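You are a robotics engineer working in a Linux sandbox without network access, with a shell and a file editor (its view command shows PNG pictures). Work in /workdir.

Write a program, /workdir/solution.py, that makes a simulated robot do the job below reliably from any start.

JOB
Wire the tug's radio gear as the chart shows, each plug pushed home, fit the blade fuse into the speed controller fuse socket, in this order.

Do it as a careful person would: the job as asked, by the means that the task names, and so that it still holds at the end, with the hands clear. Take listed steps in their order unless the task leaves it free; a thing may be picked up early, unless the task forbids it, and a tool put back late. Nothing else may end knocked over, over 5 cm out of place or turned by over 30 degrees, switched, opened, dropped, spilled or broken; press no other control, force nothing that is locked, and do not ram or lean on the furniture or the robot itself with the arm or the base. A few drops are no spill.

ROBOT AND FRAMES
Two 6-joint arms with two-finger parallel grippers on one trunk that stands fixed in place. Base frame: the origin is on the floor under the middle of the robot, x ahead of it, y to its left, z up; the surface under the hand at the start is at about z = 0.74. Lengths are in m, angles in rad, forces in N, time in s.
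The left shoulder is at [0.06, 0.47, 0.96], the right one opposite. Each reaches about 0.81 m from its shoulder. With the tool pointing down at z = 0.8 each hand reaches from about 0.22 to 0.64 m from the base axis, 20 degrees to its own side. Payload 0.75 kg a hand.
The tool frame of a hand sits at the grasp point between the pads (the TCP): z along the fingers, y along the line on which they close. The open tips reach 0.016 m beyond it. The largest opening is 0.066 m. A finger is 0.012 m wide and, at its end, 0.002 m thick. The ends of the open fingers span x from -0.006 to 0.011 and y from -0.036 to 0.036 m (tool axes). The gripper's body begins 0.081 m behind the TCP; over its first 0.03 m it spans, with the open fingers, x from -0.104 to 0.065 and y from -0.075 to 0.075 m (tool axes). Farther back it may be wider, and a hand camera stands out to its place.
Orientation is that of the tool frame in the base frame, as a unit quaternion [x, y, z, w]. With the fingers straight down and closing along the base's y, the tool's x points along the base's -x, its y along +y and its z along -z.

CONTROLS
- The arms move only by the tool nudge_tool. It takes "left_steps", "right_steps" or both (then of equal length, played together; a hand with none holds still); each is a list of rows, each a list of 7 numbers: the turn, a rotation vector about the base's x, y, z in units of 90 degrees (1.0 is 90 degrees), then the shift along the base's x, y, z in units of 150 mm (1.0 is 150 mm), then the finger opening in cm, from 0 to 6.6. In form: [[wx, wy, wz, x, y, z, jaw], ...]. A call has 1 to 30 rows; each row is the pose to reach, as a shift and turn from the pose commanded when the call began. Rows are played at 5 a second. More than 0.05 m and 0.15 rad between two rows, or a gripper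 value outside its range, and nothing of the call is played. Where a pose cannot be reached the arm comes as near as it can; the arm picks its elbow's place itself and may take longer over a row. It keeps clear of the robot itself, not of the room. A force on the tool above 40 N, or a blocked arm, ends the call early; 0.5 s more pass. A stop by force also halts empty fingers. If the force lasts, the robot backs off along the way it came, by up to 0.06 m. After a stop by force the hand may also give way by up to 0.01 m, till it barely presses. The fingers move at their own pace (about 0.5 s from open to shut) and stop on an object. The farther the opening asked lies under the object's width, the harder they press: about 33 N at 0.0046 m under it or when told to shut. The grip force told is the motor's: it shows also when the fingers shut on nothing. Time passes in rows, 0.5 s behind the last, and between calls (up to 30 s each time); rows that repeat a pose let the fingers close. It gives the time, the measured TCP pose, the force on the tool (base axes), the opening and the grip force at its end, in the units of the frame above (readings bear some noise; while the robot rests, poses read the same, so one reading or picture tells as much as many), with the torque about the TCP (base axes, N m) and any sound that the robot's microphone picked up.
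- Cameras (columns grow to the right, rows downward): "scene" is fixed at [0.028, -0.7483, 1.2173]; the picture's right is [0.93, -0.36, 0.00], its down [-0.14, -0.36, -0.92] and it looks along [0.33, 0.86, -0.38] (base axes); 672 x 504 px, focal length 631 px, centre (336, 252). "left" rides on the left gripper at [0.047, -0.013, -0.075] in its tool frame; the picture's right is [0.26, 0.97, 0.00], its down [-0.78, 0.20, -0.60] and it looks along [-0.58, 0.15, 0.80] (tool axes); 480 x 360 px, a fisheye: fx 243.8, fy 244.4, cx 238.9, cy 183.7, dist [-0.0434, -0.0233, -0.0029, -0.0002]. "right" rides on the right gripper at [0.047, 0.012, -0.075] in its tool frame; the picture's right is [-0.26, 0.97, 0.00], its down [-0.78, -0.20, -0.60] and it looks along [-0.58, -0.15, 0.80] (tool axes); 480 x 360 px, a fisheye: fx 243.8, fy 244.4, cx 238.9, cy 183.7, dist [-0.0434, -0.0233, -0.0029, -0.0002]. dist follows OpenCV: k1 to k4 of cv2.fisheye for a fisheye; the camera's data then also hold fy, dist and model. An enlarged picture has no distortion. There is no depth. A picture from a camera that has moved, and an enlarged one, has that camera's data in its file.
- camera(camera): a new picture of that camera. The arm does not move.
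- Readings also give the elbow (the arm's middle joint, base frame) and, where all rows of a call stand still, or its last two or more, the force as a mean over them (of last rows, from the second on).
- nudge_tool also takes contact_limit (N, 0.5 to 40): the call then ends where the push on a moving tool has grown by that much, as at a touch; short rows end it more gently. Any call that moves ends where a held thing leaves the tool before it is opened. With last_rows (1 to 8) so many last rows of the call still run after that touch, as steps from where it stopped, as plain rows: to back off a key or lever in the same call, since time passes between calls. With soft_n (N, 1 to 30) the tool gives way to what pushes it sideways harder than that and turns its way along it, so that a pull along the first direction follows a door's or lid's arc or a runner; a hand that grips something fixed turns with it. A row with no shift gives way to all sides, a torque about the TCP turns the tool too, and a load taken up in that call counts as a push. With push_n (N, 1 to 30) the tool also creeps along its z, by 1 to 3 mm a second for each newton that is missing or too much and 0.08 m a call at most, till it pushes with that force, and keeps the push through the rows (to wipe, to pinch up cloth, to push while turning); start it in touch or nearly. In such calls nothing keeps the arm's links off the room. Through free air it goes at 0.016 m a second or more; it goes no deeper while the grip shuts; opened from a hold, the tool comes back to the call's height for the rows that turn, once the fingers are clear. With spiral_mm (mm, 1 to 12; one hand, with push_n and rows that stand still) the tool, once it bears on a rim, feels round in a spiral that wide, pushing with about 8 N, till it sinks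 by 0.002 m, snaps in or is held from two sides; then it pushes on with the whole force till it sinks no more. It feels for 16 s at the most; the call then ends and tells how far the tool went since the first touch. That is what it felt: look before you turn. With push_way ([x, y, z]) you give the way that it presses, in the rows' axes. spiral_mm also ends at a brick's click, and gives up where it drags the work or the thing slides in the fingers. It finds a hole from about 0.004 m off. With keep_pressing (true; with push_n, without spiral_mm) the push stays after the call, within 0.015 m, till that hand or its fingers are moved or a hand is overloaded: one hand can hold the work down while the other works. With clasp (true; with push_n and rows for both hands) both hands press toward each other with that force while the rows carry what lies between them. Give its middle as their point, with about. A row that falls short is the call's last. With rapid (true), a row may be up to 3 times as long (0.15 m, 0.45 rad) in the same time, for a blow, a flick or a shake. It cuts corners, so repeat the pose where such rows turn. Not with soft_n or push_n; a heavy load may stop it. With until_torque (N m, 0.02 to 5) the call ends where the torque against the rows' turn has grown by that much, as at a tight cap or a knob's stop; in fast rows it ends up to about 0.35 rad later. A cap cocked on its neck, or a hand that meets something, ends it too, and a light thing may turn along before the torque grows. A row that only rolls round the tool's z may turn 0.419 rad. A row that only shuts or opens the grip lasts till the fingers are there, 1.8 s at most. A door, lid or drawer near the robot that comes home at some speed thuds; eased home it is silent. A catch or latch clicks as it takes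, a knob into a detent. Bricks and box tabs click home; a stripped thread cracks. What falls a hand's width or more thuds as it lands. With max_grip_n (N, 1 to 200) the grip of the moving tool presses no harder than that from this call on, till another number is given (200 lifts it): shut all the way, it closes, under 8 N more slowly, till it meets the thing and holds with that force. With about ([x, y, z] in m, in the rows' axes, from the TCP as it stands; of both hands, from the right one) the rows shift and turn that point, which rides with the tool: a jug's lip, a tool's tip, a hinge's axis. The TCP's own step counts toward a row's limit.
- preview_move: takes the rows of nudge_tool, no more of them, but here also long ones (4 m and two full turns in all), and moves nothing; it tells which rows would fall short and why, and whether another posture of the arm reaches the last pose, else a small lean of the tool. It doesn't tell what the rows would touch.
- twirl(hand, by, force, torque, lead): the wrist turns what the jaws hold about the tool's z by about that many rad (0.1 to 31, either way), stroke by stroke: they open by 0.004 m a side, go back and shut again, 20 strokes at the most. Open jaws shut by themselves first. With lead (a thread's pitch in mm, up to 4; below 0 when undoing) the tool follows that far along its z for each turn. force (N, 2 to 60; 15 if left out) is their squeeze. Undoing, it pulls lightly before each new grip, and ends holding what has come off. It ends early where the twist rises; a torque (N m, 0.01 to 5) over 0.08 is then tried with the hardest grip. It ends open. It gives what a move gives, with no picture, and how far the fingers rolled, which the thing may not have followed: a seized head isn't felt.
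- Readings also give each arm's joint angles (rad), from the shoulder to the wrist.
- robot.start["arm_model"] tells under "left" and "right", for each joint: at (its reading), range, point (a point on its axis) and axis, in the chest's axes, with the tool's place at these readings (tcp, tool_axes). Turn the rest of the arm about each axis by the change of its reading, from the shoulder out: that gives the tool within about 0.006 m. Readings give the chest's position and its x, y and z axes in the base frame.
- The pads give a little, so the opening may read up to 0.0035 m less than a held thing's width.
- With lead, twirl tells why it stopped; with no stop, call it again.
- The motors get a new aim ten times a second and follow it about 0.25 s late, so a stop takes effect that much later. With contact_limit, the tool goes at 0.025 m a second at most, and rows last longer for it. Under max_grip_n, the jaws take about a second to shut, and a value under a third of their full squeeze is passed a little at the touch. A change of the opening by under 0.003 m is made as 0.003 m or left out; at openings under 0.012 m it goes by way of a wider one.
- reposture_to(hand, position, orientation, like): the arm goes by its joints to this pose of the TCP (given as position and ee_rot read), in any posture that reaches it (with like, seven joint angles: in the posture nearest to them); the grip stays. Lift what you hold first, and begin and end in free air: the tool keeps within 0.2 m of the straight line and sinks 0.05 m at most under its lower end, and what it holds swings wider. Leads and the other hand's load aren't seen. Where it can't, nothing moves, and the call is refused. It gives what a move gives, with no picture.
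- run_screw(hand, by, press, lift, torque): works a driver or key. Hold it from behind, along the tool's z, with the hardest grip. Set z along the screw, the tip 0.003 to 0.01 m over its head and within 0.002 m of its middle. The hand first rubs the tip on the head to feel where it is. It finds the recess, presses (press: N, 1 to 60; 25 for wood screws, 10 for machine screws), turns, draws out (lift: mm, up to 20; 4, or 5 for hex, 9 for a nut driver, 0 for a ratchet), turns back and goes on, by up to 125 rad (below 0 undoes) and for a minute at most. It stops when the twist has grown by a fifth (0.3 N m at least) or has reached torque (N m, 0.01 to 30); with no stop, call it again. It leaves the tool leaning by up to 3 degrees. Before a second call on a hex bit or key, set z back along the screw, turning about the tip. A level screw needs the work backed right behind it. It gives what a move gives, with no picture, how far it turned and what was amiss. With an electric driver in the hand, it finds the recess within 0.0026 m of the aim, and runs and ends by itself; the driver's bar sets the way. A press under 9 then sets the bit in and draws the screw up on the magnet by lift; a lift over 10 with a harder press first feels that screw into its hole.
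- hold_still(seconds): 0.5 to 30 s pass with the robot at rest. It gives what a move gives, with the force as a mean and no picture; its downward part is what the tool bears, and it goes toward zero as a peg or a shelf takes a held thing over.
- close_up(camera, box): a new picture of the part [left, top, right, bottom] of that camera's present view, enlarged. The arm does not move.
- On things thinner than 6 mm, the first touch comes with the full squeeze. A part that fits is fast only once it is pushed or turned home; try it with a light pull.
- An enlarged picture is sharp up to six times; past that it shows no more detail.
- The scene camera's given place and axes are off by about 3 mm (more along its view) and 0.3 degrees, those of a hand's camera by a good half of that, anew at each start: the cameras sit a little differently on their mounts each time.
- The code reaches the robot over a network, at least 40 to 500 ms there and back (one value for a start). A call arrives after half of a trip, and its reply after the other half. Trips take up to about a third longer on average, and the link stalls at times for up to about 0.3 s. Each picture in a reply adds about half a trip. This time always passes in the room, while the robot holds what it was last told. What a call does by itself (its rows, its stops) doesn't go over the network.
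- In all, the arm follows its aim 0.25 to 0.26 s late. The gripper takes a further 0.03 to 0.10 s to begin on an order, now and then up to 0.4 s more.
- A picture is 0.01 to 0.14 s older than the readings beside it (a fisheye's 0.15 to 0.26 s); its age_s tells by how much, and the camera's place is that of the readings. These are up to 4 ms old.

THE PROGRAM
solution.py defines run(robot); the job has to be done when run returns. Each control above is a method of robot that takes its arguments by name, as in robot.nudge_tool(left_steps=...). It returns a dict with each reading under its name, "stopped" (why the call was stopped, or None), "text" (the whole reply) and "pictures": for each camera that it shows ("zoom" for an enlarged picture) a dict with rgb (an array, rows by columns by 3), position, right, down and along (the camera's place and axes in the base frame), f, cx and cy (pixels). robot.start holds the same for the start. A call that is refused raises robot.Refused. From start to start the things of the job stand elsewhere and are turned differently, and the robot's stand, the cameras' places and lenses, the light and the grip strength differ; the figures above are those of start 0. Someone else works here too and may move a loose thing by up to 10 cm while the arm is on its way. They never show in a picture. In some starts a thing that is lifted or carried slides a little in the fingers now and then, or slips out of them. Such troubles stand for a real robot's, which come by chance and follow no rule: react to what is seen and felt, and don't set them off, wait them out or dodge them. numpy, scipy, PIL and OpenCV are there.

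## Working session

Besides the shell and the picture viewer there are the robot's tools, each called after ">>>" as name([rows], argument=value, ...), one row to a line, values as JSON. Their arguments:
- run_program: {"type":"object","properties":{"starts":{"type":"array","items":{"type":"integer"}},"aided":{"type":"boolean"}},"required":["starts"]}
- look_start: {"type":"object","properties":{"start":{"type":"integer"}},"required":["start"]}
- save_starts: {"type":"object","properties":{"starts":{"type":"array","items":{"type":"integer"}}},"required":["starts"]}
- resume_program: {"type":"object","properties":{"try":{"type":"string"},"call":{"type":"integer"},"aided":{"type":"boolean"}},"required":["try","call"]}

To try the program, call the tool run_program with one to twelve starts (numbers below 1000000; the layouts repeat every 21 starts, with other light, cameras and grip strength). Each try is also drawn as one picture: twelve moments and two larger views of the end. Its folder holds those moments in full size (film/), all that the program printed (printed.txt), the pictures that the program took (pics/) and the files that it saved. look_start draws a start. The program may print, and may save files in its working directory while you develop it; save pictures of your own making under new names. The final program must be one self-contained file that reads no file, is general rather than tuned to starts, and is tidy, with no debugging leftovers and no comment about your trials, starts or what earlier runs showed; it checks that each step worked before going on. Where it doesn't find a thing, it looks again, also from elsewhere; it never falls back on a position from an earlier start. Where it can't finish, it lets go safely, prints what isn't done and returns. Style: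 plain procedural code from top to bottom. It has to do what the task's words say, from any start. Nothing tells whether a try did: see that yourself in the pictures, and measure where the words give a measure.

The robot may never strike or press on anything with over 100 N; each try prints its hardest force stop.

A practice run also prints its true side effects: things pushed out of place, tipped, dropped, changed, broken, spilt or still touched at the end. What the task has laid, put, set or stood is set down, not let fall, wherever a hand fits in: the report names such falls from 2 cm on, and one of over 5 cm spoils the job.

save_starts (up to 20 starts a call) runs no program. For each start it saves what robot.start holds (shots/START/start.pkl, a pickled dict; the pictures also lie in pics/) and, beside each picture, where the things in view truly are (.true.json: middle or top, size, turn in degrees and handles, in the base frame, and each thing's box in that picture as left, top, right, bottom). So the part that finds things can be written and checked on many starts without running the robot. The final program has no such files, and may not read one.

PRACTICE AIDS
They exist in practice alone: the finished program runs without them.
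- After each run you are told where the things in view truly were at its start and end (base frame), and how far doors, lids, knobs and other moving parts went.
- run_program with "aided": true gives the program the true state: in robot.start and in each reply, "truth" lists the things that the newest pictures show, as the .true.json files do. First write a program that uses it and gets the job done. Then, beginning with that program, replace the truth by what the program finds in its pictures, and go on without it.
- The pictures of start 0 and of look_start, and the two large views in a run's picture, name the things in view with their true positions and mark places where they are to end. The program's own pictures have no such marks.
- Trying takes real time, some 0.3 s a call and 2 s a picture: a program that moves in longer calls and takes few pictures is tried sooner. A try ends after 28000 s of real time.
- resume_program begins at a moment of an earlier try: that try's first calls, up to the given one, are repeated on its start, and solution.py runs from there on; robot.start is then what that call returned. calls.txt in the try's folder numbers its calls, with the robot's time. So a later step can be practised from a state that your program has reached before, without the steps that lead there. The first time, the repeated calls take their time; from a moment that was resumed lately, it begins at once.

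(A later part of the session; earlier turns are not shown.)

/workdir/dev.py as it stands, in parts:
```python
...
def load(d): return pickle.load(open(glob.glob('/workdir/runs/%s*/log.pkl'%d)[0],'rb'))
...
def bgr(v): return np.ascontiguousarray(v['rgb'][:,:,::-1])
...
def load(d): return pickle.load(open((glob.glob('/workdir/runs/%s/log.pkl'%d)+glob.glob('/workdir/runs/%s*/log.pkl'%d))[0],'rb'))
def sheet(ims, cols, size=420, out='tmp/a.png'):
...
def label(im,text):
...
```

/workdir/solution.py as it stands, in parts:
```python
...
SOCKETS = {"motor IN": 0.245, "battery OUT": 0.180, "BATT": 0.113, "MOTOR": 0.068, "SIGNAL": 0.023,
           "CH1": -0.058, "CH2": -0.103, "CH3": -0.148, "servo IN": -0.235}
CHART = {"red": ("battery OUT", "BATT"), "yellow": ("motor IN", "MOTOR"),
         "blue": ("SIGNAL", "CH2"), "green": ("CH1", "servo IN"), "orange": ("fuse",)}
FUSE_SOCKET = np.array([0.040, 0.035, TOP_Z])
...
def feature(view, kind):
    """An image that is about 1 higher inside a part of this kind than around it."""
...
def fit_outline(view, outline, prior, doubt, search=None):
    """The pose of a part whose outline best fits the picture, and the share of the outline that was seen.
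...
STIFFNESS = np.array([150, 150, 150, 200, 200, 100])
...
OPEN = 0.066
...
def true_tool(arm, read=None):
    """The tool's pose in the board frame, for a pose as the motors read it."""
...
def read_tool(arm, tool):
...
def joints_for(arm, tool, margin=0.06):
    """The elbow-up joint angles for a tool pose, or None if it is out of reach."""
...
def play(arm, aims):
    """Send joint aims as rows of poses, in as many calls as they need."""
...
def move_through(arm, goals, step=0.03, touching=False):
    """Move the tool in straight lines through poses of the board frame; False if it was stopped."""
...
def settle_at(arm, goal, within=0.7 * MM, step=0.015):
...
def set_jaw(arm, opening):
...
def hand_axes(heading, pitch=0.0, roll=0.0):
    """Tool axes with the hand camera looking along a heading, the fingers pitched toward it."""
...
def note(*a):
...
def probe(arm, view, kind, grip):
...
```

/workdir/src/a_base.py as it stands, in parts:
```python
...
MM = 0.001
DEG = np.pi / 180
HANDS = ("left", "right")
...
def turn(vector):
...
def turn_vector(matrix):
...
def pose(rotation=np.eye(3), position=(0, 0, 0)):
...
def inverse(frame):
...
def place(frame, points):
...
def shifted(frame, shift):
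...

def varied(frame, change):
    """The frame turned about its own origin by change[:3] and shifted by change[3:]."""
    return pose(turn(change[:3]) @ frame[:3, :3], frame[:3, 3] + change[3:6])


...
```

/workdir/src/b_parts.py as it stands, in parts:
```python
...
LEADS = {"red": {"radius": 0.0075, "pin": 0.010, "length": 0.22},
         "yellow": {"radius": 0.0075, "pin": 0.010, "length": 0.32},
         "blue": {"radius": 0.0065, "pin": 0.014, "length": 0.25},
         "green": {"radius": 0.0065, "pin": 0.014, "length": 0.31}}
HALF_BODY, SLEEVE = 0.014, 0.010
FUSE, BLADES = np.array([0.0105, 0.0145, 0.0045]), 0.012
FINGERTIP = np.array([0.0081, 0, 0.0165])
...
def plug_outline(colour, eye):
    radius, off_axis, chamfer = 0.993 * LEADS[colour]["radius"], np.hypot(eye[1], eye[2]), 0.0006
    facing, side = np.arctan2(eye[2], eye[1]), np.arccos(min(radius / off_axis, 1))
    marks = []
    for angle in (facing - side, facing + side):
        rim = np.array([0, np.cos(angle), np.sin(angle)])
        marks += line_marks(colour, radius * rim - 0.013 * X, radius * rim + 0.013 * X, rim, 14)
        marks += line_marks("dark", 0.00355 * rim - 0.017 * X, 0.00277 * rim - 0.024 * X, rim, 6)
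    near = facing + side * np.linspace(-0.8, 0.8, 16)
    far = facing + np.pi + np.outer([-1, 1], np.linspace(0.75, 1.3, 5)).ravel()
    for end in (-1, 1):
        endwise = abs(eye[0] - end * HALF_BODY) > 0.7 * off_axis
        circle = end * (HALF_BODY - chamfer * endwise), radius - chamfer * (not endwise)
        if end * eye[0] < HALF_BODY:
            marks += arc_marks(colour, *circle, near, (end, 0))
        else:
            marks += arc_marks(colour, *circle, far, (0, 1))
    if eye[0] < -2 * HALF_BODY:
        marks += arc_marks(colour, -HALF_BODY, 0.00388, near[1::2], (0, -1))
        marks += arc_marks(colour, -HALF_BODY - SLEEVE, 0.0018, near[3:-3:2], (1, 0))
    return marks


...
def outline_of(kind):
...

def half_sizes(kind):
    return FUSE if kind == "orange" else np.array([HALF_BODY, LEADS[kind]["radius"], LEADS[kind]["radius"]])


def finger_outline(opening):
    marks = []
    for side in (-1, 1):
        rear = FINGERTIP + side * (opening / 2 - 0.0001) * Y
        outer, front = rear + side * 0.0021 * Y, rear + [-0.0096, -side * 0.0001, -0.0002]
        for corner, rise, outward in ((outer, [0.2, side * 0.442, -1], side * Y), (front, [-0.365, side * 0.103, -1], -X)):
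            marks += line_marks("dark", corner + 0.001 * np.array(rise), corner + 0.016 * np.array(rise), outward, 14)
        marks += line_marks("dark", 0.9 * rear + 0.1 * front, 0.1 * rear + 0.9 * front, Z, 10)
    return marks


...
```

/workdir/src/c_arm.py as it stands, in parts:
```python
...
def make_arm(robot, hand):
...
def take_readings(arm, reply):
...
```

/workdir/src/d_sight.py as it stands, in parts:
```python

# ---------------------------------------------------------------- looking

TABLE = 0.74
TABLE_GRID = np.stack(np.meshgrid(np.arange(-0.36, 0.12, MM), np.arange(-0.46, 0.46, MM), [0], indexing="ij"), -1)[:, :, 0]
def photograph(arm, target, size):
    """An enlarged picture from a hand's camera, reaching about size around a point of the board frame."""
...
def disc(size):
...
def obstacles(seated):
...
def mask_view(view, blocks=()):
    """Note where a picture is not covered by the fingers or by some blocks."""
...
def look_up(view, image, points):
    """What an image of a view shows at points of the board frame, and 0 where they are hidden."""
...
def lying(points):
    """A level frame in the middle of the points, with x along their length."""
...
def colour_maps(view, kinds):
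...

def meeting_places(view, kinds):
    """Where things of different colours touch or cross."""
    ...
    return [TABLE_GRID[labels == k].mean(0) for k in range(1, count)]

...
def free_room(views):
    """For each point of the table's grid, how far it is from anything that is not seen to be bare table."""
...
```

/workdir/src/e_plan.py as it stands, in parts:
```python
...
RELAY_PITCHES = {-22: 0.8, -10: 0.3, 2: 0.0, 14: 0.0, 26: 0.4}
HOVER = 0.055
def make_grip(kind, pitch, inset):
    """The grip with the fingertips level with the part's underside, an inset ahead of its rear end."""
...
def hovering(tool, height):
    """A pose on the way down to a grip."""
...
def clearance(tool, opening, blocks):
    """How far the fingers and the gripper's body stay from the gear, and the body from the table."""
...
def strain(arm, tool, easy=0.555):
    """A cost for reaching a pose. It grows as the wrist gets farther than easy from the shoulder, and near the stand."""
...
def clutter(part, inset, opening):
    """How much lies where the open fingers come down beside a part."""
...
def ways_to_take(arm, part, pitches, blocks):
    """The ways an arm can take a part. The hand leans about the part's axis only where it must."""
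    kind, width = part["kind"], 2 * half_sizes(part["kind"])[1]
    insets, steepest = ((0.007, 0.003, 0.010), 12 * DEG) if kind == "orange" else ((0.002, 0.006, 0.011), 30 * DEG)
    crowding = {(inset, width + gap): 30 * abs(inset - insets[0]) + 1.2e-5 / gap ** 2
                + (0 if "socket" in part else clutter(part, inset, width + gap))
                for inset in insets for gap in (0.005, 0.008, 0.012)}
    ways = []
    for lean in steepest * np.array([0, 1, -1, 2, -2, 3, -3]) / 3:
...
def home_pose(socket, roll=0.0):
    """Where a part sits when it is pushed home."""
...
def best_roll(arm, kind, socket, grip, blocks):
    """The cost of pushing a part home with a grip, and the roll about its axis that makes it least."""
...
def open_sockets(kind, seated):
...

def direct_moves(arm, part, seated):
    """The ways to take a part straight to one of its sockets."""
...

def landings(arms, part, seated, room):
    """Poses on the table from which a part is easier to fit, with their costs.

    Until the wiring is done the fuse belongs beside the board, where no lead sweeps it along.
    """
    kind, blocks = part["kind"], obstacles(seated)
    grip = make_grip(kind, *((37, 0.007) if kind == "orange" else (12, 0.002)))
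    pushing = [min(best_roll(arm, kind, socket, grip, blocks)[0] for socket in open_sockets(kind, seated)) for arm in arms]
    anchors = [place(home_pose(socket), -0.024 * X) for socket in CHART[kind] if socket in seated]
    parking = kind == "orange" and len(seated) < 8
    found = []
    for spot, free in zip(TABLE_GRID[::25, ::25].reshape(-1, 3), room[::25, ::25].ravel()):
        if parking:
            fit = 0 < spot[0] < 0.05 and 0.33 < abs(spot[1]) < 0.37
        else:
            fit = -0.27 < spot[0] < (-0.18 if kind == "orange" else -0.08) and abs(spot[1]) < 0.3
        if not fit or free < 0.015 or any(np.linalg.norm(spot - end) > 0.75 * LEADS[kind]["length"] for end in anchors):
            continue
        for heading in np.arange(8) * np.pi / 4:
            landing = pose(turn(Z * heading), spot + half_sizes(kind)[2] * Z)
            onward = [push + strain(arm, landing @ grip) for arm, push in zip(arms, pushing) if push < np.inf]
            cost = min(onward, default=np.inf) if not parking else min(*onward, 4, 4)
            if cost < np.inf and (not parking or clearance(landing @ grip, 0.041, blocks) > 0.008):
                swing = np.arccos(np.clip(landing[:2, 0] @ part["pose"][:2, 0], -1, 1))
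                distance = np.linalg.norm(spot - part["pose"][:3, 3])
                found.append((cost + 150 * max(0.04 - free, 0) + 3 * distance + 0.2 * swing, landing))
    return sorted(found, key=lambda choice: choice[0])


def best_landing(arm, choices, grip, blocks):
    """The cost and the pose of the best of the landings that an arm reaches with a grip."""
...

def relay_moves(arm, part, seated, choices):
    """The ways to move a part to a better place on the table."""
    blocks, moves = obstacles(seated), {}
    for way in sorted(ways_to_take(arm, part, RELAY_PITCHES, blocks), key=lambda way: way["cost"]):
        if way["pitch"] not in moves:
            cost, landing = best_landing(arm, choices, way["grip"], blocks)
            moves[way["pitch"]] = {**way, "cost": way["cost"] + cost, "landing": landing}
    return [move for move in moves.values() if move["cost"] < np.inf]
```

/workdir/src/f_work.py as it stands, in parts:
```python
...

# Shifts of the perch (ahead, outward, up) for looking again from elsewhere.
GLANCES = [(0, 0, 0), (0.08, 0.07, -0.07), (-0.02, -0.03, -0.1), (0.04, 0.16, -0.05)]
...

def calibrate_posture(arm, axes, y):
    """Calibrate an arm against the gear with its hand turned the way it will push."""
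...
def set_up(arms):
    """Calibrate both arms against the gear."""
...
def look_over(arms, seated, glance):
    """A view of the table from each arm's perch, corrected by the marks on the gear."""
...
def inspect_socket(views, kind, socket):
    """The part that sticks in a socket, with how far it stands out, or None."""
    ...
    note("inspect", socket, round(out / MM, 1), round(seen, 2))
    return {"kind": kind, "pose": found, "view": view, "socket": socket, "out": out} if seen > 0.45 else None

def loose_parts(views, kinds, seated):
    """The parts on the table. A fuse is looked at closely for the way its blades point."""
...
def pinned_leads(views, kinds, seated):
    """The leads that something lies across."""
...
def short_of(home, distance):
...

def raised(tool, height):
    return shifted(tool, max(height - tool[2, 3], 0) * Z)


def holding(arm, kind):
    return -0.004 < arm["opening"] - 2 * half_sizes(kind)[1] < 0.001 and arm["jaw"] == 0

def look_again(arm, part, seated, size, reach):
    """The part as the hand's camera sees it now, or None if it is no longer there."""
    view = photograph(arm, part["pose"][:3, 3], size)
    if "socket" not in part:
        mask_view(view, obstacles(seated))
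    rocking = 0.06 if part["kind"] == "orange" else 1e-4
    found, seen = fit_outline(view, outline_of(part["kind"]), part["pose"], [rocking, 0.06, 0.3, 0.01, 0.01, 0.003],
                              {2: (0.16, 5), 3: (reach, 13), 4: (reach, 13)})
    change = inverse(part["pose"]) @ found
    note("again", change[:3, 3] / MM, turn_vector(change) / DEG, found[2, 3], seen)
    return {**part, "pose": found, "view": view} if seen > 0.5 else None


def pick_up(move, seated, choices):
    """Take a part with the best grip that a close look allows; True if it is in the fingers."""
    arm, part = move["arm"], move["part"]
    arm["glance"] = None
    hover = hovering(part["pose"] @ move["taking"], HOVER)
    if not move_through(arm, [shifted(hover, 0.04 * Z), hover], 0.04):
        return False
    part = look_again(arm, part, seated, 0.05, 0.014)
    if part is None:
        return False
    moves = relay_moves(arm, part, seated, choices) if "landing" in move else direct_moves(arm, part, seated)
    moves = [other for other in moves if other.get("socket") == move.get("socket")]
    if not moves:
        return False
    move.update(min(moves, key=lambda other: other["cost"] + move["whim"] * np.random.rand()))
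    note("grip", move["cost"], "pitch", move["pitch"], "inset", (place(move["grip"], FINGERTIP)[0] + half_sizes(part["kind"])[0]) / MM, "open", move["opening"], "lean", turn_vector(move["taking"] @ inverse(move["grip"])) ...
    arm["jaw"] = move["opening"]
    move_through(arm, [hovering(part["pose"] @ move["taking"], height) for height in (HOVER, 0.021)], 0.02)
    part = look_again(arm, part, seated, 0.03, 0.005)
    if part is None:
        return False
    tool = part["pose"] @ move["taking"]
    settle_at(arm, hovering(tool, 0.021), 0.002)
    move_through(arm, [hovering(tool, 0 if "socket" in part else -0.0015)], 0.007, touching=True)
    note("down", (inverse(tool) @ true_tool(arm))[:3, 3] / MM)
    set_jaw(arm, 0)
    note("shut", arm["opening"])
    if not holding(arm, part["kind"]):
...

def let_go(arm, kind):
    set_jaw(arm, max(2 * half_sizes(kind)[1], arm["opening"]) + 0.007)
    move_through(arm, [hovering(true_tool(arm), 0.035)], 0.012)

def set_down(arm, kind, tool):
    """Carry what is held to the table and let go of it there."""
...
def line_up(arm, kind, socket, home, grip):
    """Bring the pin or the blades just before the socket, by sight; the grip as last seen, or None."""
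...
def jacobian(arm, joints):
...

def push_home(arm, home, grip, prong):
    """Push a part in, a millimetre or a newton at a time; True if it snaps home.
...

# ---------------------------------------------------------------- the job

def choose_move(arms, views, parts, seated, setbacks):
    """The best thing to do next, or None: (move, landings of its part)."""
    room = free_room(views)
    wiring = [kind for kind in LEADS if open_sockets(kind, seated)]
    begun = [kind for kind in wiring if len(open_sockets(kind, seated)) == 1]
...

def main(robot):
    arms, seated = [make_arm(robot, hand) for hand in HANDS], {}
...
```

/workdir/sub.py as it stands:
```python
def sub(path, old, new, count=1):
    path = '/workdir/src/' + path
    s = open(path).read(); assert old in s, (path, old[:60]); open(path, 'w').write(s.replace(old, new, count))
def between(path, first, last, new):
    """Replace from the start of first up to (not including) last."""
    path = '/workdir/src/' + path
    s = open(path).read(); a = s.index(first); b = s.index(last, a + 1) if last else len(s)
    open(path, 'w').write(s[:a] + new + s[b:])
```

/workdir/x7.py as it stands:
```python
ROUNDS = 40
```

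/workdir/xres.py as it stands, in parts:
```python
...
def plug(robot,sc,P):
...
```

```bash
cd /workdir; grep -h " down \| shut " runs/027_*/notes.txt | awk '{$1="";printf "%s;", $0} END {print ""}' | cut -c1-1500; cat > tmp/e.py <<'E'
from sub import *
sub('b_parts.py', 'HALF_BODY, SLEEVE = 0.014, 0.010', 'HALF_BODY, SLEEVE, CABLE = 0.014, 0.010, 0.0018')
between('b_parts.py', 'def half_sizes', 'def finger_outline', '''def half_sizes(kind):
    if kind in LEADS:
        return np.array([HALF_BODY, LEADS[kind]["radius"], LEADS[kind]["radius"]])
    return FUSE if kind == "orange" else np.array([0.006, CABLE, CABLE])


''')
sub('b_parts.py', '-HALF_BODY - SLEEVE, 0.0018,', '-HALF_BODY - SLEEVE, CABLE,')
sub('d_sight.py', 'def meeting_places', '''def find_stretches(view, colour):
    """Level frames on those stretches of a lead's cable that are straight and away from its plugs."""
    own = colour_maps(view, [colour])[colour]
    points = TABLE_GRID[own > cv2.dilate(cv2.morphologyEx(own, cv2.MORPH_OPEN, disc(9)), disc(31))] + CABLE * Z
    runs = [points[np.linalg.norm(points - spot, axis=1) < 0.012] for spot in points[::20]]
    return [lying(run) for run in runs if len(run) > 40 and abs(place(inverse(lying(run)), run)[:, 1]).max() < 0.005]


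def crossed(part):
    """Whether the cable of another lead shows across a part."""
    view, half = part["view"], half_sizes(part["kind"])
    back = place(part["pose"], np.outer(np.arange(-half[0] - 0.006, half[0], 0.5 * MM), X))
    others = [colour for colour in LEADS if colour != part["kind"]] if part["kind"] in LEADS else ["blue", "green"]
    return max(look_up(view, feature(view, colour), back).sum() for colour in others) > 3


def meeting_places''')
sub('e_plan.py', 'def direct_moves', '''def arches_over(spot, kind, seated, margin=0.03):
    """The other leads that arch over a spot, or will once they are wired, each with its count of loose plugs."""
    found = {}
    for colour in set(LEADS) - {kind}:
        first, second = (SOCKETS[socket] for socket in CHART[colour])
        depth = 0.44 * np.sqrt(LEADS[colour]["length"] ** 2 - (first - second) ** 2) - 0.03
        ahead, aside = min(spot[0] + 0.07, 0), spot[1] - (first + second) / 2
        if np.hypot(ahead / (depth + margin), aside / (abs(first - second) / 2 + margin)) < 1:
            found[colour] = len(open_sockets(colour, seated))
    return found


def dragged(plug, socket):
    """About where a plug comes to lie when the other end of its lead goes into a socket."""
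    anchor = np.array([-0.07, SOCKETS[socket], 0])
    way = plug["pose"][:3, 3] - anchor
    return anchor + way * min(1, 0.85 * LEADS[plug["kind"]]["length"] / np.linalg.norm(way))


def direct_moves''')
between('e_plan.py', 'def landings', 'def best_landing', '''def landings(arms, part, seated, room):
    """Poses on the table from which a part is easier to fit, with their costs.

    Until the wiring is done the fuse belongs beside the board, where no lead sweeps it along.
    """
    kind, blocks, tugging = part.get("lead", part["kind"]), obstacles(seated), "lead" in part
    grip = make_grip(kind, *((37, 0.007) if kind == "orange" else (12, 0.002)))
    pushing = [min(best_roll(arm, kind, socket, grip, blocks)[0] for socket in open_sockets(kind, seated)) for arm in arms]
    anchors = [place(home_pose(socket), -0.024 * X) for socket in CHART[kind] if socket in seated]
    parking = kind == "orange" and len(seated) < 8
    found = []
    for spot, free in zip(TABLE_GRID[::25, ::25].reshape(-1, 3), room[::25, ::25].ravel()):
        distance = np.linalg.norm(spot - part["pose"][:3, 3])
        if parking:
            fit = 0 < spot[0] < 0.05 and 0.33 < abs(spot[1]) < 0.37
        else:
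            fit = (-0.25 < spot[0] < -0.08 and abs(spot[1]) < 0.3 and distance > 0.07 * tugging
                   and min(arches_over(spot, kind, seated, 0.07 if tugging else 0.04).values(), default=2) == 2)
        slack = all(np.linalg.norm(spot - end) < 0.75 * LEADS[kind]["length"] - 0.05 * tugging for end in anchors)
        for heading in np.arange(8) * np.pi / 4 if fit and slack and free > 0.015 else []:
            landing = pose(turn(Z * heading), spot + half_sizes(part["kind"])[2] * Z)
            onward = [push + strain(arm, landing @ grip) for arm, push in zip(arms, pushing) if push < np.inf]
            cost = min([*onward, 4 if parking or tugging else np.inf])
            if cost < np.inf and (not parking or clearance(landing @ grip, 0.041, blocks) > 0.008):
                swing = np.arccos(np.clip(landing[:2, 0] @ part["pose"][:2, 0], -1, 1))
                found.append((cost + 150 * max(0.04 - free, 0) + 3 * distance + 0.2 * swing, landing))
    return sorted(found, key=lambda choice: choice[0])


''')
between('e_plan.py', 'def relay_moves', None, '''def relay_moves(arm, part, seated, choices):
    """The ways to move a part to one of some landings."""
    blocks, moves = obstacles(seated), {}
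    for way in sorted(ways_to_take(arm, part, RELAY_PITCHES, blocks), key=lambda way: way["cost"]):
        if way["pitch"] not in moves:
            cost, landing = best_landing(arm, choices, way["grip"], blocks)
            moves[way["pitch"]] = {**way, "cost": way["cost"] + cost, "landing": landing, "choices": choices}
    return [move for move in moves.values() if move["cost"] < np.inf]


def tug_moves(arms, views, colour, plug, seated, room):
    """The ways to draw a plug out into the open by its cable. The plug is None if it was not found."""
    def dislike(stretch):
        spot = stretch["pose"][:3, 3]
        off = np.random.rand() if plug is None else 30 * abs(np.linalg.norm(spot - plug["pose"][:3, 3]) - 0.06)
        barred = spot[0] > -0.03 or abs(spot[1]) > 0.38 or 0 in arches_over(spot, colour, seated, 0.02).values()
        return np.inf if barred else off + 40 * max(-0.25 - spot[0], 0) + clutter(stretch, 0.006, 0.02)

    stretches = [{"kind": "cable", "lead": colour, "pose": frame @ pose(turn(Z * way)), "view": view}
                 for view in views for frame in find_stretches(view, colour) for way in (0, np.pi)]
    moves = []
    for cost, stretch in sorted(((dislike(stretch), stretch) for stretch in stretches), key=lambda pair: pair[0])[:4]:
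        choices = landings(arms, stretch, seated, room) if cost < np.inf else []
        moves += [{**move, "cost": move["cost"] + cost} for arm in arms for move in relay_moves(arm, stretch, seated, choices)]
    return moves


def plug_moves(arms, views, plug, parts, seated, room, setbacks):
    """The ways to get on with a loose plug. No lead is closed over another's plug, if that can be helped."""
    kind, spot = plug["kind"], plug["pose"][:3, 3]
    arches, closing = arches_over(spot, kind, seated).values(), len(open_sockets(kind, seated)) == 1
    twins = [other for other in parts if other["kind"] == kind and other is not plug and not closing]
    trapping = closing and any(kind in arches_over(other["pose"][:3, 3], other["kind"], seated) for other in parts)
    snagged = 0 in arches or crossed(plug)
    moves = [move for arm in arms for move in direct_moves(arm, plug, seated)]
    awkward = min((move["cost"] for move in moves), default=np.inf) > 4
    for move in moves:
        drawn_under = any(0 in arches_over(dragged(twin, move["socket"]), kind, seated).values() for twin in twins)
        move["cost"] += 10 * trapping + 2.5 * drawn_under
    if awkward or trapping and 1 in arches:
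        choices = landings(arms, plug, seated, room)
        moves += [{**move, "cost": move["cost"] + 2} for arm in arms for move in relay_moves(arm, plug, seated, choices)]
    moves = [{**move, "cost": move["cost"] + 7 * snagged} for move in moves]
    if snagged or not moves or setbacks >= 2:
        moves += [{**move, "cost": move["cost"] + 2 * snagged} for move in tug_moves(arms, views, kind, plug, seated, room)]
    return [{**move, "cost": move["cost"] - 6 * closing - 3 * any(arches) - 6 * spot[0]} for move in moves]


def fuse_moves(arms, fuse, seated, room, setbacks):
    """The ways to get on with the fuse: first out of the way of the wiring, and into its socket when that is done."""
    x, y = fuse["pose"][:2, 3]
    wiring = len(seated) < 8
    if wiring and (x > -0.02 and abs(y) > 0.29 or abs(y) > 0.36 or setbacks > 2):
        return []
    moves = [] if wiring else [move for arm in arms for move in direct_moves(arm, fuse, seated)]
    if min((move["cost"] for move in moves), default=np.inf) > 4:
        choices = landings(arms, fuse, seated, room)
        moves += [{**move, "cost": move["cost"] + 2} for arm in arms for move in relay_moves(arm, fuse, seated, choices)]
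    return [{**move, "cost": move["cost"] - 12 + 8 * crossed(fuse)} for move in moves]
''')
sub('e_plan.py', '''    insets, steepest = ((0.007, 0.003, 0.010), 12 * DEG) if kind == "orange" else ((0.002, 0.006, 0.011), 30 * DEG)
    crowding = {(inset, width + gap): 30 * abs(inset - insets[0]) + 1.2e-5 / gap ** 2
                + (0 if "socket" in part else clutter(part, inset, width + gap))
                for inset in insets for gap in (0.005, 0.008, 0.012)}
''', '''    insets, steepest = ((0.002, 0.006, 0.011), 30 * DEG) if kind in LEADS else ((0.007, 0.003, 0.010), 12 * DEG)
    crowding = {(inset, width + gap): 30 * abs(inset - insets[0]) + 1.2e-5 / gap ** 2
                + (0 if "socket" in part else clutter(part, inset, width + gap))
                for inset in insets for gap in ((0.012, 0.018) if kind == "cable" else (0.005, 0.008, 0.012))}
''')
# ---- work
between('f_work.py', '# Shifts of the perch', 'def calibrate_posture', '''# Shifts of the perch (ahead, outward, up) for looking again from elsewhere, and how far out each one looks.
GLANCES = [(0, 0, 0, 0.18), (0.08, 0.03, -0.05, 0.06), (-0.02, -0.03, -0.1, 0.18), (0.04, 0.16, -0.05, 0.22)]


def go_to_perch(arm, glance=0):
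    """Go high over the arm's half of the table, to look on and be out of the other's way."""
    if arm.get("glance") == glance:
        return
    side, here = -arm["side"], true_tool(arm)
    position = place(arm["frame"], [0.28, side * 0.17, TABLE + 0.42])
    position[1] = side * max(side * position[1], 0.13)
    position += np.multiply(GLANCES[glance][:3], [1, side, 1])
    sight = np.array([-0.13, side * GLANCES[glance][3], 0]) - position - [-0.05, 0, 0.07]
    axes = hand_axes(0, np.arctan2(sight[0], -sight[2]) - 8 * DEG, np.arctan2(sight[1], -sight[2]))
    arm["jaw"] = OPEN
    move_through(arm, [raised(here, 0.12), pose(axes, position)], 0.045)
    arm["glance"] = glance


''')
sub('f_work.py', '"out": out} if seen > 0.45 else None', '"out": out} if seen > 0.35 else None')
between('f_work.py', 'def look_again', 'def let_go', '''def look_again(arm, part, seated, size, reach):
    """The part as the hand's camera sees it now, or None if it is no longer there."""
    view = photograph(arm, part["pose"][:3, 3], size)
    if "socket" not in part:
        mask_view(view, obstacles(seated))
    if part["kind"] == "cable":
        frames = [frame @ pose(turn(Z * np.pi * (frame[:3, 0] @ part["pose"][:3, 0] < 0))) for frame in find_stretches(view, part["lead"])]
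        found = min(frames, key=lambda frame: np.linalg.norm((frame - part["pose"])[:3, 3]), default=None)
        near = found is not None and np.linalg.norm((found - part["pose"])[:3, 3]) < 2 * reach
        return {**part, "pose": found, "view": view} if near else None
    rocking = 0.06 if part["kind"] == "orange" else 1e-4
    found, seen = fit_outline(view, outline_of(part["kind"]), part["pose"], [rocking, 0.06, 0.3, 0.01, 0.01, 0.003],
                              {2: (0.16, 5), 3: (reach, 13), 4: (reach, 13)})
    change = inverse(part["pose"]) @ found
    note("again", change[:3, 3] / MM, turn_vector(change) / DEG, found[2, 3], seen)
    return {**part, "pose": found, "view": view} if seen > (0.35 if "socket" in part else 0.5) else None


def take_hold(move, seated, setbacks):
    """Take a part with the best grip that a close look allows; True if it is in the fingers."""
    arm, part = move["arm"], move["part"]
    arm["glance"] = None
    hover = hovering(part["pose"] @ move["taking"], HOVER)
    if not move_through(arm, [shifted(hover, 0.04 * Z), hover], 0.04):
        return False
    part = look_again(arm, part, seated, 0.05, 0.014)
    if part is None or part["kind"] in LEADS and "socket" not in part and setbacks < 4 and crossed(part):
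        note("NOT TAKEN", "gone" if part is None else "crossed")
        return False
    moves = relay_moves(arm, part, seated, move["choices"]) if "landing" in move else direct_moves(arm, part, seated)
    moves = [other for other in moves if other.get("socket") == move.get("socket")]
    if not moves:
        return False
    move.update(min(moves, key=lambda other: other["cost"] + min(setbacks, 1.5) * np.random.rand()))
    note("grip", move["cost"], "pitch", move["pitch"], "inset", (place(move["grip"], FINGERTIP)[0] + half_sizes(part["kind"])[0]) / MM, "open", move["opening"], "lean", turn_vector(move["taking"] @ inverse(move["grip"]))[0] / DEG)
    arm["jaw"] = move["opening"]
    move_through(arm, [hovering(part["pose"] @ move["taking"], height) for height in (HOVER, 0.021)], 0.02)
    part = look_again(arm, part, seated, 0.03, 0.005)
    if part is None:
        note("NOT TAKEN", "gone")
        return False
    tool = part["pose"] @ move["taking"]
    settle_at(arm, hovering(tool, 0.021), 0.002)
    for _ in range(2):
        move_through(arm, [hovering(tool, 0 if "socket" in part else -0.0015)], 0.007, touching=True)
        note("down", (inverse(tool) @ true_tool(arm))[:3, 3] / MM)
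        if true_tool(arm)[2, 3] < tool[2, 3] + (0.001 if part["kind"] == "cable" else 0.0035):
            set_jaw(arm, 0)
            note("shut", arm["opening"])
            break
    if not holding(arm, part["kind"]):
        note("NOT TAKEN", "no hold")
        let_go(arm, part["kind"])
    return holding(arm, part["kind"])


''')
sub('f_work.py', '''    set_jaw(arm, max(2 * half_sizes(kind)[1], arm["opening"]) + 0.007)
''', '''    set_jaw(arm, max(arm["jaw"], 2 * half_sizes(kind)[1] + 0.007, arm["opening"] + 0.007 * (arm["jaw"] == 0)))
''')
between('f_work.py', 'def push_home', '# -------', '''def push_step(arm, tool, way, force):
    """Aim at a tool pose and push beyond it, along a way, with a force."""
    joints = joints_for(arm, read_tool(arm, tool), 0)
    joints = arm["joints"] if joints is None else joints
    lead = np.clip((joints - arm["joints"]) / 0.0008, -1, 1) * arm["band"]
    return play(arm, [joints + lead + jacobian(arm, joints).T @ arm["frame"][:3, :3].T @ way * force / STIFFNESS] * 2)


def press(arm, way, forces):
    """Push what is held a little farther along a way, then ease off; True if it snapped."""
    sounds = [push_step(arm, shifted(true_tool(arm), MM * way), way, force)["text"] for force in forces]
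    sounds.append(play(arm, [arm["joints"]] * 2)["text"])
    arm["lead"] = np.zeros(6)
    return "snap" in "".join(sounds)


def push_home(arm, home, grip, prong):
    """Push a part in, a millimetre or a newton at a time; True if it snaps home.

    A part that sticks under the full push is cocked in its socket: its rear end is swayed to free it.
    """
    move_through(arm, [short_of(home, prong - 0.002) @ grip], 0.004, touching=True)
    sways = list(np.interp(np.arange(18), [0, 3, 4, 5, 9, 13, 17], [-0.7, -2.8, -1, 1, 3, 0, -3]) * MM)
    force, sway, snapped = 0, 0, False
    out = -place(inverse(home) @ true_tool(arm), inverse(grip)[:3, 3])[0]
    for _ in range(50):
        reply = push_step(arm, home @ pose(position=[MM - out, 0, sway]) @ grip, home[:3, 0], force)
        before, out = out, -place(inverse(home) @ true_tool(arm), inverse(grip)[:3, 3])[0]
        note("  push", force, round(sway / MM, 1), np.round(place(inverse(home) @ true_tool(arm), inverse(grip)[:3, 3]) / MM, 1), np.round(reply[arm["hand"] + "_ft_force"]))
        snapped = "snap" in reply["text"]
        missed = force > 10 and out > prong - 0.002
        if snapped or missed or reply["stopped"] or out < -0.003 or not sways:
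            break
        if before - out > 0.0015:
            force = max(force - 0.5, 0)
        elif before - out < 0.0005 and force < 16:
            force += 1.25
        elif before - out < 0.0005:
            sway = sways.pop(0)
    return press(arm, home[:3, 0], [9] * snapped) or snapped


def fit_part(move, seated):
    """Carry a part to its socket and push it home; True if it snapped in and was let go."""
    arm, kind, socket, grip = move["arm"], move["part"]["kind"], move["socket"], move["grip"]
    prong, blocks = BLADES if kind == "orange" else LEADS[kind]["pin"], obstacles(seated)
    home = home_pose(socket, best_roll(arm, kind, socket, grip, blocks)[1])
    if "socket" in move["part"]:
        path = [shifted(true_tool(arm), -0.035 * home[:3, 0])]
    elif kind == "orange":
        path = [raised(true_tool(arm), 0.13)] + [shifted(home, stop) @ grip for stop in ((-0.12, 0, 0.07), (-0.02, 0, 0.05), (0, 0, 0.04))]
    else:
        stops = [(-0.16, 0, 0.04)] * (len(open_sockets(kind, seated)) == 2) + [(-0.07, 0, 0.03), (-0.05, 0, 0)]
        path = [shifted(home, stop) @ grip for stop in stops]
    if not move_through(arm, path):
        return False
    for offset in (0, 0.001, -0.001):
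        grip = line_up(arm, kind, socket, home, grip) if holding(arm, kind) else None
        if grip is None:
            note("LOST", arm["opening"])
            return False
        move["grip"] = grip
        note("ENTER", kind, socket, "roll", turn_vector(home)[0] / DEG, "pitch", np.arcsin(grip[0, 2]) / DEG)
        snapped = push_home(arm, home @ pose(position=(offset - 0.0015 * (kind != "orange")) * Z), grip, prong)
        note("RESULT", kind, socket, snapped)
        probe(arm, None, kind, grip)
        if snapped:
            let_go(arm, kind)
            return True
        move_through(arm, [short_of(home, prong + 0.02) @ grip], 0.008, touching=True)
    return False


def give_up(arms, move, seated, room):
    """Lay a part that would not go in back on the table."""
    arm, kind = move["arm"], move["part"]["kind"]
    retreat = shifted(true_tool(arm), [-0.1, 0, 0.04] if kind == "orange" else [-0.04, 0, 0])
    move_through(arm, [raised(true_tool(arm), retreat[2, 3]), retreat])
    landing = best_landing(arm, landings(arms, move["part"], seated, room), move["grip"], obstacles(seated))[1]
    set_down(arm, kind, shifted(retreat, (0.012 - retreat[2, 3]) * Z) if landing is None else landing @ move["grip"])


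''')
between('f_work.py', 'def choose_move', 'def main', '''def choose_move(arms, views, parts, seated, room, setbacks, searching):
    """The best thing to do next, or None. After a long search, a lead is pulled at to bring a plug to light."""
    wiring = [kind for kind in LEADS if open_sockets(kind, seated)]
    begun = any(len(open_sockets(kind, seated)) == 1 for kind in wiring)
    pinned = set() if begun else pinned_leads(views, wiring + ["orange"] * bool(wiring), seated)
    note("SURVEY", pinned, [(p["kind"], np.round(p["pose"][:2, 3] / MM).tolist(), round(np.arctan2(p["pose"][1, 0], p["pose"][0, 0]) / DEG)) for p in parts])
    moves = []
    for part in parts:
        kind = part["kind"]
        if "socket" in part:
            moves += [{**move, "cost": move["cost"] - 12} for arm in arms for move in direct_moves(arm, part, seated)]
        elif kind == "orange":
            moves += fuse_moves(arms, part, seated, room, setbacks[kind])
        else:
            moves += plug_moves(arms, views, part, [other for other in parts if "socket" not in other], seated, room, setbacks[kind])
    if searching and not moves:
        moves = [move for kind in wiring for move in tug_moves(arms, views, kind, None, seated, room)]

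    def cost(move):
        kind = move["part"].get("lead", move["part"]["kind"])
        return move["cost"] + 3 * (kind in pinned) + setbacks[kind] * (1.5 + np.random.rand())

    return min(moves, key=cost, default=None)


def carry_out(arms, move, seated, room, setbacks):
    """Take a part and fit it, press it home or move it; True if that went as planned."""
    arm, part, kind = move["arm"], move["part"], move["part"]["kind"]
    note("MOVE", arm["hand"], kind, part["pose"][:2, 3], move.get("socket") or move["landing"][:2, 3], move["cost"], part.get("out", ""))
    at_table = at_socket = arm["frame"], arm["twist"]
    if move.get("socket") == "fuse":
        calibrate_posture(arm, (home_pose("fuse") @ move["grip"])[:3, :3], FUSE_SOCKET[1] - 0.05 * arm["side"])
        at_socket = arm["frame"], arm["twist"]
    arm["frame"], arm["twist"] = at_socket if "socket" in part else at_table
    done = take_hold(move, seated, setbacks)
    if done and "socket" not in part:
        done = move_through(arm, [shifted(true_tool(arm), 0.07 * Z)], 0.02) and holding(arm, kind)
    if done and "landing" in move:
        set_down(arm, kind, move["landing"] @ move["grip"])
    elif done and part.get("out", 1) < NEARLY_HOME:
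        press(arm, home_pose(move["socket"])[:3, 0], [3, 6, 9, 11, 13])
        let_go(arm, kind)
    elif done:
        arm["frame"], arm["twist"] = at_socket
        done = fit_part(move, seated)
    arm["frame"], arm["twist"] = at_table
    if holding(arm, kind):
        give_up(arms, move, seated, room)
    return done


def review(views, doubtful, seated, pressed, searching):
    """Inspect the doubtful sockets and bring the seated ones up to date; the parts that stand out of theirs."""
    stuck = []
    for socket, kind in list(doubtful.items()):
        part = inspect_socket(views, kind, socket)
        if part is None and socket in seated and not searching:
            continue
        seated.pop(socket, None)
        if part is not None and part["out"] > (0.0025 if socket in pressed else 0.0012):
            stuck.append(part)
            continue
        if part is not None:
            seated[socket] = kind
        del doubtful[socket]
    return stuck


def do_job(arms, seated):
    """Look, choose a move and make it, until every part is seen home in its socket."""
    setbacks = dict.fromkeys(CHART, 0)
    doubtful, pressed, glance = {}, set(), 0
    for _ in range(ROUNDS):
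        views = look_over(arms, seated, glance % len(GLANCES))
        searching = glance >= len(GLANCES) - 1
        stuck = review(views, doubtful, seated, pressed, searching)
        if len(seated) == 9 and not doubtful:
            return
        move = None
        if len(stuck) == len(doubtful):
            views = [mask_view(view, obstacles(seated)) for view in views]
            parts = loose_parts(views, [kind for kind in CHART if open_sockets(kind, seated)], seated)
            room = free_room(views)
            move = choose_move(arms, views, stuck + parts, seated, room, setbacks, searching)
        if move is None:
            glance += 1
            if glance > 2 * len(GLANCES):
                return
            continue
        part, socket = move["part"], move.get("socket")
        kind = part.get("lead", part["kind"])
        done = carry_out(arms, move, seated, room, setbacks[kind])
        setbacks[kind] += 0.5 * (socket is None) if done else 1
        glance = int(socket == "fuse")
        if socket is not None:
            doubtful[socket] = kind
        if socket is not None and done:
            seated[socket] = kind
            if part.get("out", 1) < NEARLY_HOME:
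                pressed.add(socket)
            elif len(seated) >= 8:
                doubtful.update(seated)


''')
sub('f_work.py', '# ---------------------------------------------------------------- the job\n', '''# ---------------------------------------------------------------- the job

ROUNDS = 50
NEARLY_HOME = 0.0032

''')
s=open('/workdir/src/f_work.py').read()
r='''def raised(tool, height):
    return shifted(tool, max(height - tool[2, 3], 0) * Z)


'''
open('/workdir/src/f_work.py','w').write(s.replace(r,''))
sub('a_base.py','def varied', r.replace('tool','frame')+'def varied')
E
./py tmp/e.py; echo "" > x7.py; ./mk x7.py; python3 -c "import solution"; python3 -m pyflakes solution.py 2>&1 | head
```

```text
 down [ 0.3 -0.4 -1.3]; shut 0.0278; down [-1. 0.2 -0.9]; shut 0.0116; down [-0.2 -2.1 -1.9]; shut 0.0116; down [ 0.2 0.7 -1.8]; shut 0.0135; down [-6. 3.5 -9.9]; shut 0.0132; down [-1.2 0.5 -2.5]; shut 0.0135; down [-0.2 0.1 -1.7]; shut 0.0116; down [-0.6 -1.2 -1.2]; shut 0.0113; down [ 0. -0.6 -1.1]; shut 0.0135; down [-1.1 -0.7 -1.5]; shut 0.0135; down [-1.3 -1. -0.9]; shut 0.0278; down [ 1.8 -1.1 -0.1]; shut 0.0278; down [-0.5 1.6 -1.4]; shut 0.0133; down [-1.2 2. -1.4]; shut 0.0136; down [ 0.2 -0.3 -1.5]; shut 0.0116; down [-0.6 -2. -1.5]; shut 0.0116; down [-0.5 2. -2.8]; shut 0.0113; down [-1.5 -0.4 -1.5]; shut 0.0116; down [-0.4 1.1 -2.1]; shut 0.0133; down [-0.5 1.6 -2.5]; shut 0.0136; down [ 0.5 0.2 -2.1]; shut 0.0278; down [-0.3 -1.4 -0.3]; shut 0.0277; down [-0.7 -1.1 -1.5]; shut 0.0137; down [-0.1 -0.2 -1.9]; shut 0.0137; down [-0.9 -1. -4. ]; shut 0.0118; down [-0.5 -0.6 -1.8]; shut 0.0114; down [-0.7 -0.1 -4.1]; shut 0.0118; down [-1.3 -2.5 -5.3]; shut 0.0118; down [-0.8 1.5 -0.3]; shut 0.0137; down [-2.3 0.7 -1.3]; shut 0.0137; down [-0.8253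 -0.9461 0.1711]; shut 0.0281;
python3.13: No module named pyflakes
```

```bash
cd /workdir; for r in 027_start12 027_start2; do grep "again\| down \|held" runs/$r/notes.txt | grep -B1 -A1 " down " | grep -v "^--" | paste - - - | sed 's/  */ /g' | awk '{print}' | sed 's/again \[[^]]*\] \[[^]]*\]//' | cut -c1-150; done
```

```text
[22]  0.0056 0.7195	[24] down [ 1.8 -1.1 -0.1]	[36] again [-0.9 -3.3 -0.7] [ 0. -1.5 -1.3] 0.0052 0.9873
[38]  0.006 1.0	[41] down [-0.5 1.6 -1.4]	[47] held [-0. -0.4866 -0.2452] [-0.2935 0.292 -0.3399] 0.6076
[91]  0.0056 1.0	[96] down [-1.2 2. -1.4]	[101] held [ 0. -0.2723 0.9108] [-1.4 0.4 -0.2] 0.8354
[147]  0.0036 0.9747	[150] down [ 0.2 -0.3 -1.5]	[156] held [-0. -1.5 -0.8] [ 0.2 -0.6 -1.2] 0.9114
[197]  0.0066 1.0	[202] down [-0.6 -2. -1.5]	[207] held [ 0. -0.3358 0.616 ] [-0.7 0.7 -1.5] 0.6835
[251]  0.0037 0.9697	[255] down [-0.5 2. -2.8]	[261] held [-0. 0.2429 -0.7592] [-0.7 -0.7 -1.7] 0.7342
[305]  0.011 1.0	[309] down [-1.5 -0.4 -1.5]	[316] held [0. 1.1 0.4] [-2.5 -0.3 -1.6] 0.7342
[362]  0.0051 1.0	[363] down [-0.4 1.1 -2.1]	[369] held [-0. -0.174 0.367] [ 0.1 0.2 -1.6] 0.8734
[413]  0.0048 0.9747	[415] down [-0.5 1.6 -2.5]	[421] held [-0. -2.2 -0.8] [0.4557 0.278 0.6167] 0.8354
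[472]  0.0003 1.0	[474] down [ 0.5 0.2 -2.1]	[480] held [-0.3 3.8 -0.3] [ 2.3 0.1 -3.7] 0.8415
[22]  0.0043 0.7073	[26] down [-0.3 -1.4 -0.3]	[40] again [ 1.4 4.7 -0.3] [ 0. -3.8 1.2] 0.0059 1.0
[42]  0.0064 1.0	[44] down [-0.7 -1.1 -1.5]	[50] held [0. 0.2362 0.3581] [-1. 0.4 -0.7] 0.7848
[90]  0.008 1.0	[91] down [-0.1 -0.2 -1.9]	[96] held [-0. 0.1744 -0.3235] [-0.8 0.1 -1. ] 0.6582
[136]  0.009 0.9873	[139] down [-0.9 -1. -4. ]	[145] held [ 0. -2.5 0.1] [-0.8294 -0.5213 -0.4914] 0.8987
[189]  0.0057 1.0	[191] down [-0.5 -0.6 -1.8]	[196] held [ 0. -0.1338 0.2247] [-0.4695 0.4833 -0.8031] 0.8228
[242]  0.0091 0.9873	[244] down [-0.7 -0.1 -4.1]	[250] held [-0. -0.0991 -0.0924] [-1.3 -0.6 -1.8] 0.8228
[300]  0.0005 0.9873	[303] down [-1.3 -2.5 -5.3]	[309] held [0. 1.7 0.9] [ 1.5 0. -1.7] 0.6456
[370]  0.0073 1.0	[371] down [-0.8 1.5 -0.3]	[377] held [-0. -2.6 1.3] [-0.5 0.5 1.3] 0.9747
[423]  0.01 0.9873	[424] down [-2.3 0.7 -1.3]	[430] held [-0. 1.8 -0.2] [-3.4 0.5 -1.7] 0.8608
[482]  0.0074 1.0	[484] down [-0.8253 -0.9461 0.1711]	[490] held [-0.3601 0.0852 0.0243] [-1.6 0.1 -2.7] 0.9146
```

```bash
cd /workdir; cat > tmp/e.py <<'E'
from sub import *
between('f_work.py', '    for _ in range(2):\n        move_through(arm, [hovering(tool, 0 if', '    if not holding(arm, part["kind"]):', '''    sinking = 0 if "socket" in part else 0.004 if part["kind"] == "cable" else 0.0015
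    move_through(arm, [hovering(tool, -sinking)], 0.007, touching=True)
    note("down", (inverse(tool) @ true_tool(arm))[:3, 3] / MM)
    if true_tool(arm)[2, 3] < tool[2, 3] + 0.007:
        set_jaw(arm, 0)
        note("shut", arm["opening"])
''')
E
./py tmp/e.py
cat > xcont.py <<'E'
def main(robot):
    old = pickle.load(open('/workdir/runs/%s/log.pkl' % FROM, 'rb'))[0]
    now = robot.start; robot.start = old
    arms, seated = [make_arm(robot, hand) for hand in HANDS], dict(SEATED)
    for arm in arms: take_readings(arm, now)
    set_up(arms)
    do_job(arms, seated)
    note("SEATED", len(seated), seated)
E
cat > x12.py <<'E'
FROM = '027_start0'; SEATED = {'CH2': 'blue', 'SIGNAL': 'blue', 'battery OUT': 'red'}; ROUNDS = 3
E
./mk x12.py xcont.py; sed -n 184,190p runs/027_start0/calls.txt
```

```text
184 285.5 s nudge_tool
185 287.8 s nudge_tool
186 291.4 s nudge_tool
187 291.6 s close_up
188 292.0 s close_up
189 292.4 s close_up
190 293.4 s close_up
```

>>> resume_program(try="027_start0", call=186, aided=true)

```text
start 0: the program ran to its end; ended at 505 s after 136 calls; force stops 0; side effects: none; picture: runs/028_start0/film.png
truly, at the start (base frame, m): red lead middle [0.445, 0.166, 0.743]; red plug middle [0.407, 0.292, 0.747], turned 14.0 degrees; red plug middle [0.483, 0.04, 0.747], turned -3.0 degrees; yellow lead middle [0.265, 0.017, 0.743]; yellow plug middle [0.269, 0.199, 0.747], turned -8.0 degrees; yellow plug middle [0.261, -0.164, 0.747], turned -5.0 degrees; blue lead middle [0.448, -0.134, 0.743]; blue plug middle [0.421, 0.013, 0.746], turned -169.0 degrees; blue plug middle [0.474, -0.28, 0.746], turned 10.0 degrees; green lead middle [0.304, -0.076, 0.743]; green plug middle [0.282, 0.101, 0.746], turned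 7.0 degrees; green plug middle [0.327, -0.254, 0.746], turned -172.0 degrees; blade fuse middle [0.345, 0.21, 0.744], turned 31.0 degrees; propeller nozzle middle [0.315, -0.41, 0.758], turned -90.0 degrees; new propeller middle [0.455, -0.4, 0.757], turned -90.0 degrees
truly, at the end (base frame, m): red lead middle [0.431, 0.154, 0.767]; red plug middle [0.5, 0.18, 0.782], turned 77.0 degrees; red plug middle [0.5, 0.113, 0.783], turned 103.0 degrees; yellow lead middle [0.265, 0.017, 0.743]; yellow plug middle [0.268, 0.199, 0.748], turned 180.0 degrees; yellow plug middle [0.26, -0.164, 0.747], turned -2.0 degrees; blue lead middle [0.424, -0.037, 0.772]; blue plug middle [0.503, 0.023, 0.782], turned 90.0 degrees; blue plug middle [0.503, -0.103, 0.782], turned 91.0 degrees; green lead middle [0.372, -0.136, 0.755]; green plug middle [0.286, 0.017, 0.747], turned -155.0 degrees; green plug middle [0.503, -0.235, 0.782], turned -109.0 degrees; blade fuse middle [0.532, 0.338, 0.744], turned 135.0 degrees; new propeller middle [0.455, -0.4, 0.757], turned -90.0 degrees; propeller nozzle middle [0.315, -0.41, 0.758], turned -90.0 degrees; wiring chart middle [0.754, 0.063, 0.873], turned -87.0 degrees
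```

```bash
cd /workdir; ./ev 028_start0; cat > t18.py <<'E'
from dev import *
L=load('028_start0')
ims=[label(bgr(v),str(v['n'])) for v in views(L) if 14<=v['n']<=40][:12]
sheet(ims,6,320)
E
./py t18.py
```

```text
[7] calib left True
[13] calib right True
[18] MOVE left cable [-0.1128  0.0593] [-0.135  0.215] -2.7 
[21] grip 0.7446 pitch 2 inset 7.0 open 0.0216 lean 0.0
[36] MOVE left red [-0.1891  0.1568] BATT -4.7 
[39] grip 0.126 pitch 12 inset 2.0 open 0.027 lean 0.0
[81]    <81> None ['heard: snap']
[83] RESULT red BATT True
[89] inspect BATT -0.9 0.58
[90] MOVE right green [-0.188  -0.2515] servo IN 1.2 
[93] grip 0.0903 pitch 12 inset 2.0 open 0.025 lean 0.0
[132]    <132> None ['heard: snap']
[134] RESULT green servo IN True
[136] SEATED 5 {'CH2': 'blue', 'SIGNAL': 'blue', 'battery OUT': 'red', 'BATT': 'red', 'servo IN': 'green'}
real 237 s
```

View /workdir/tmp/a.png

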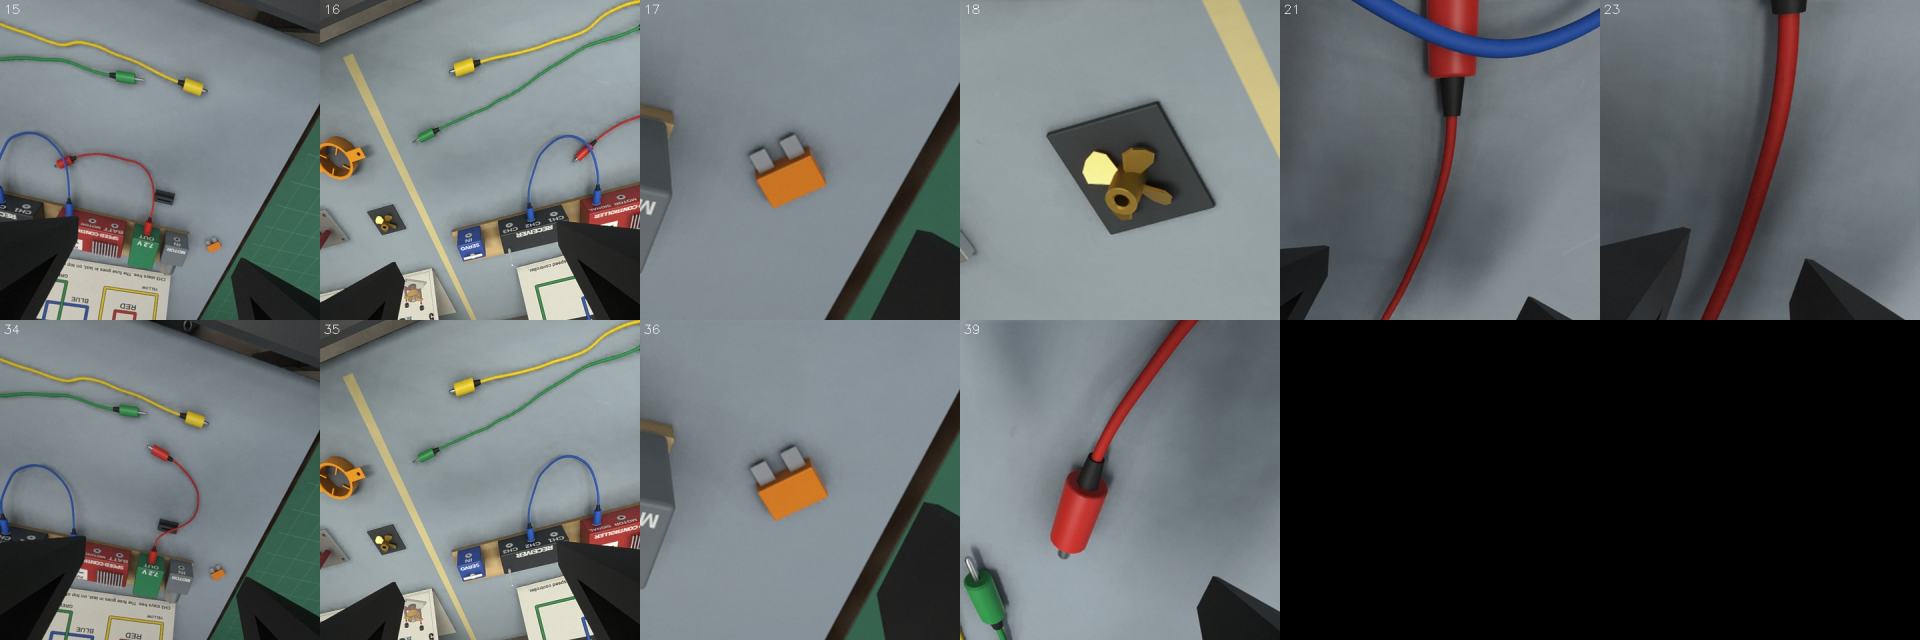

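```bash
cd /workdir; ./mk x7.py
```

```text
(no output)
```

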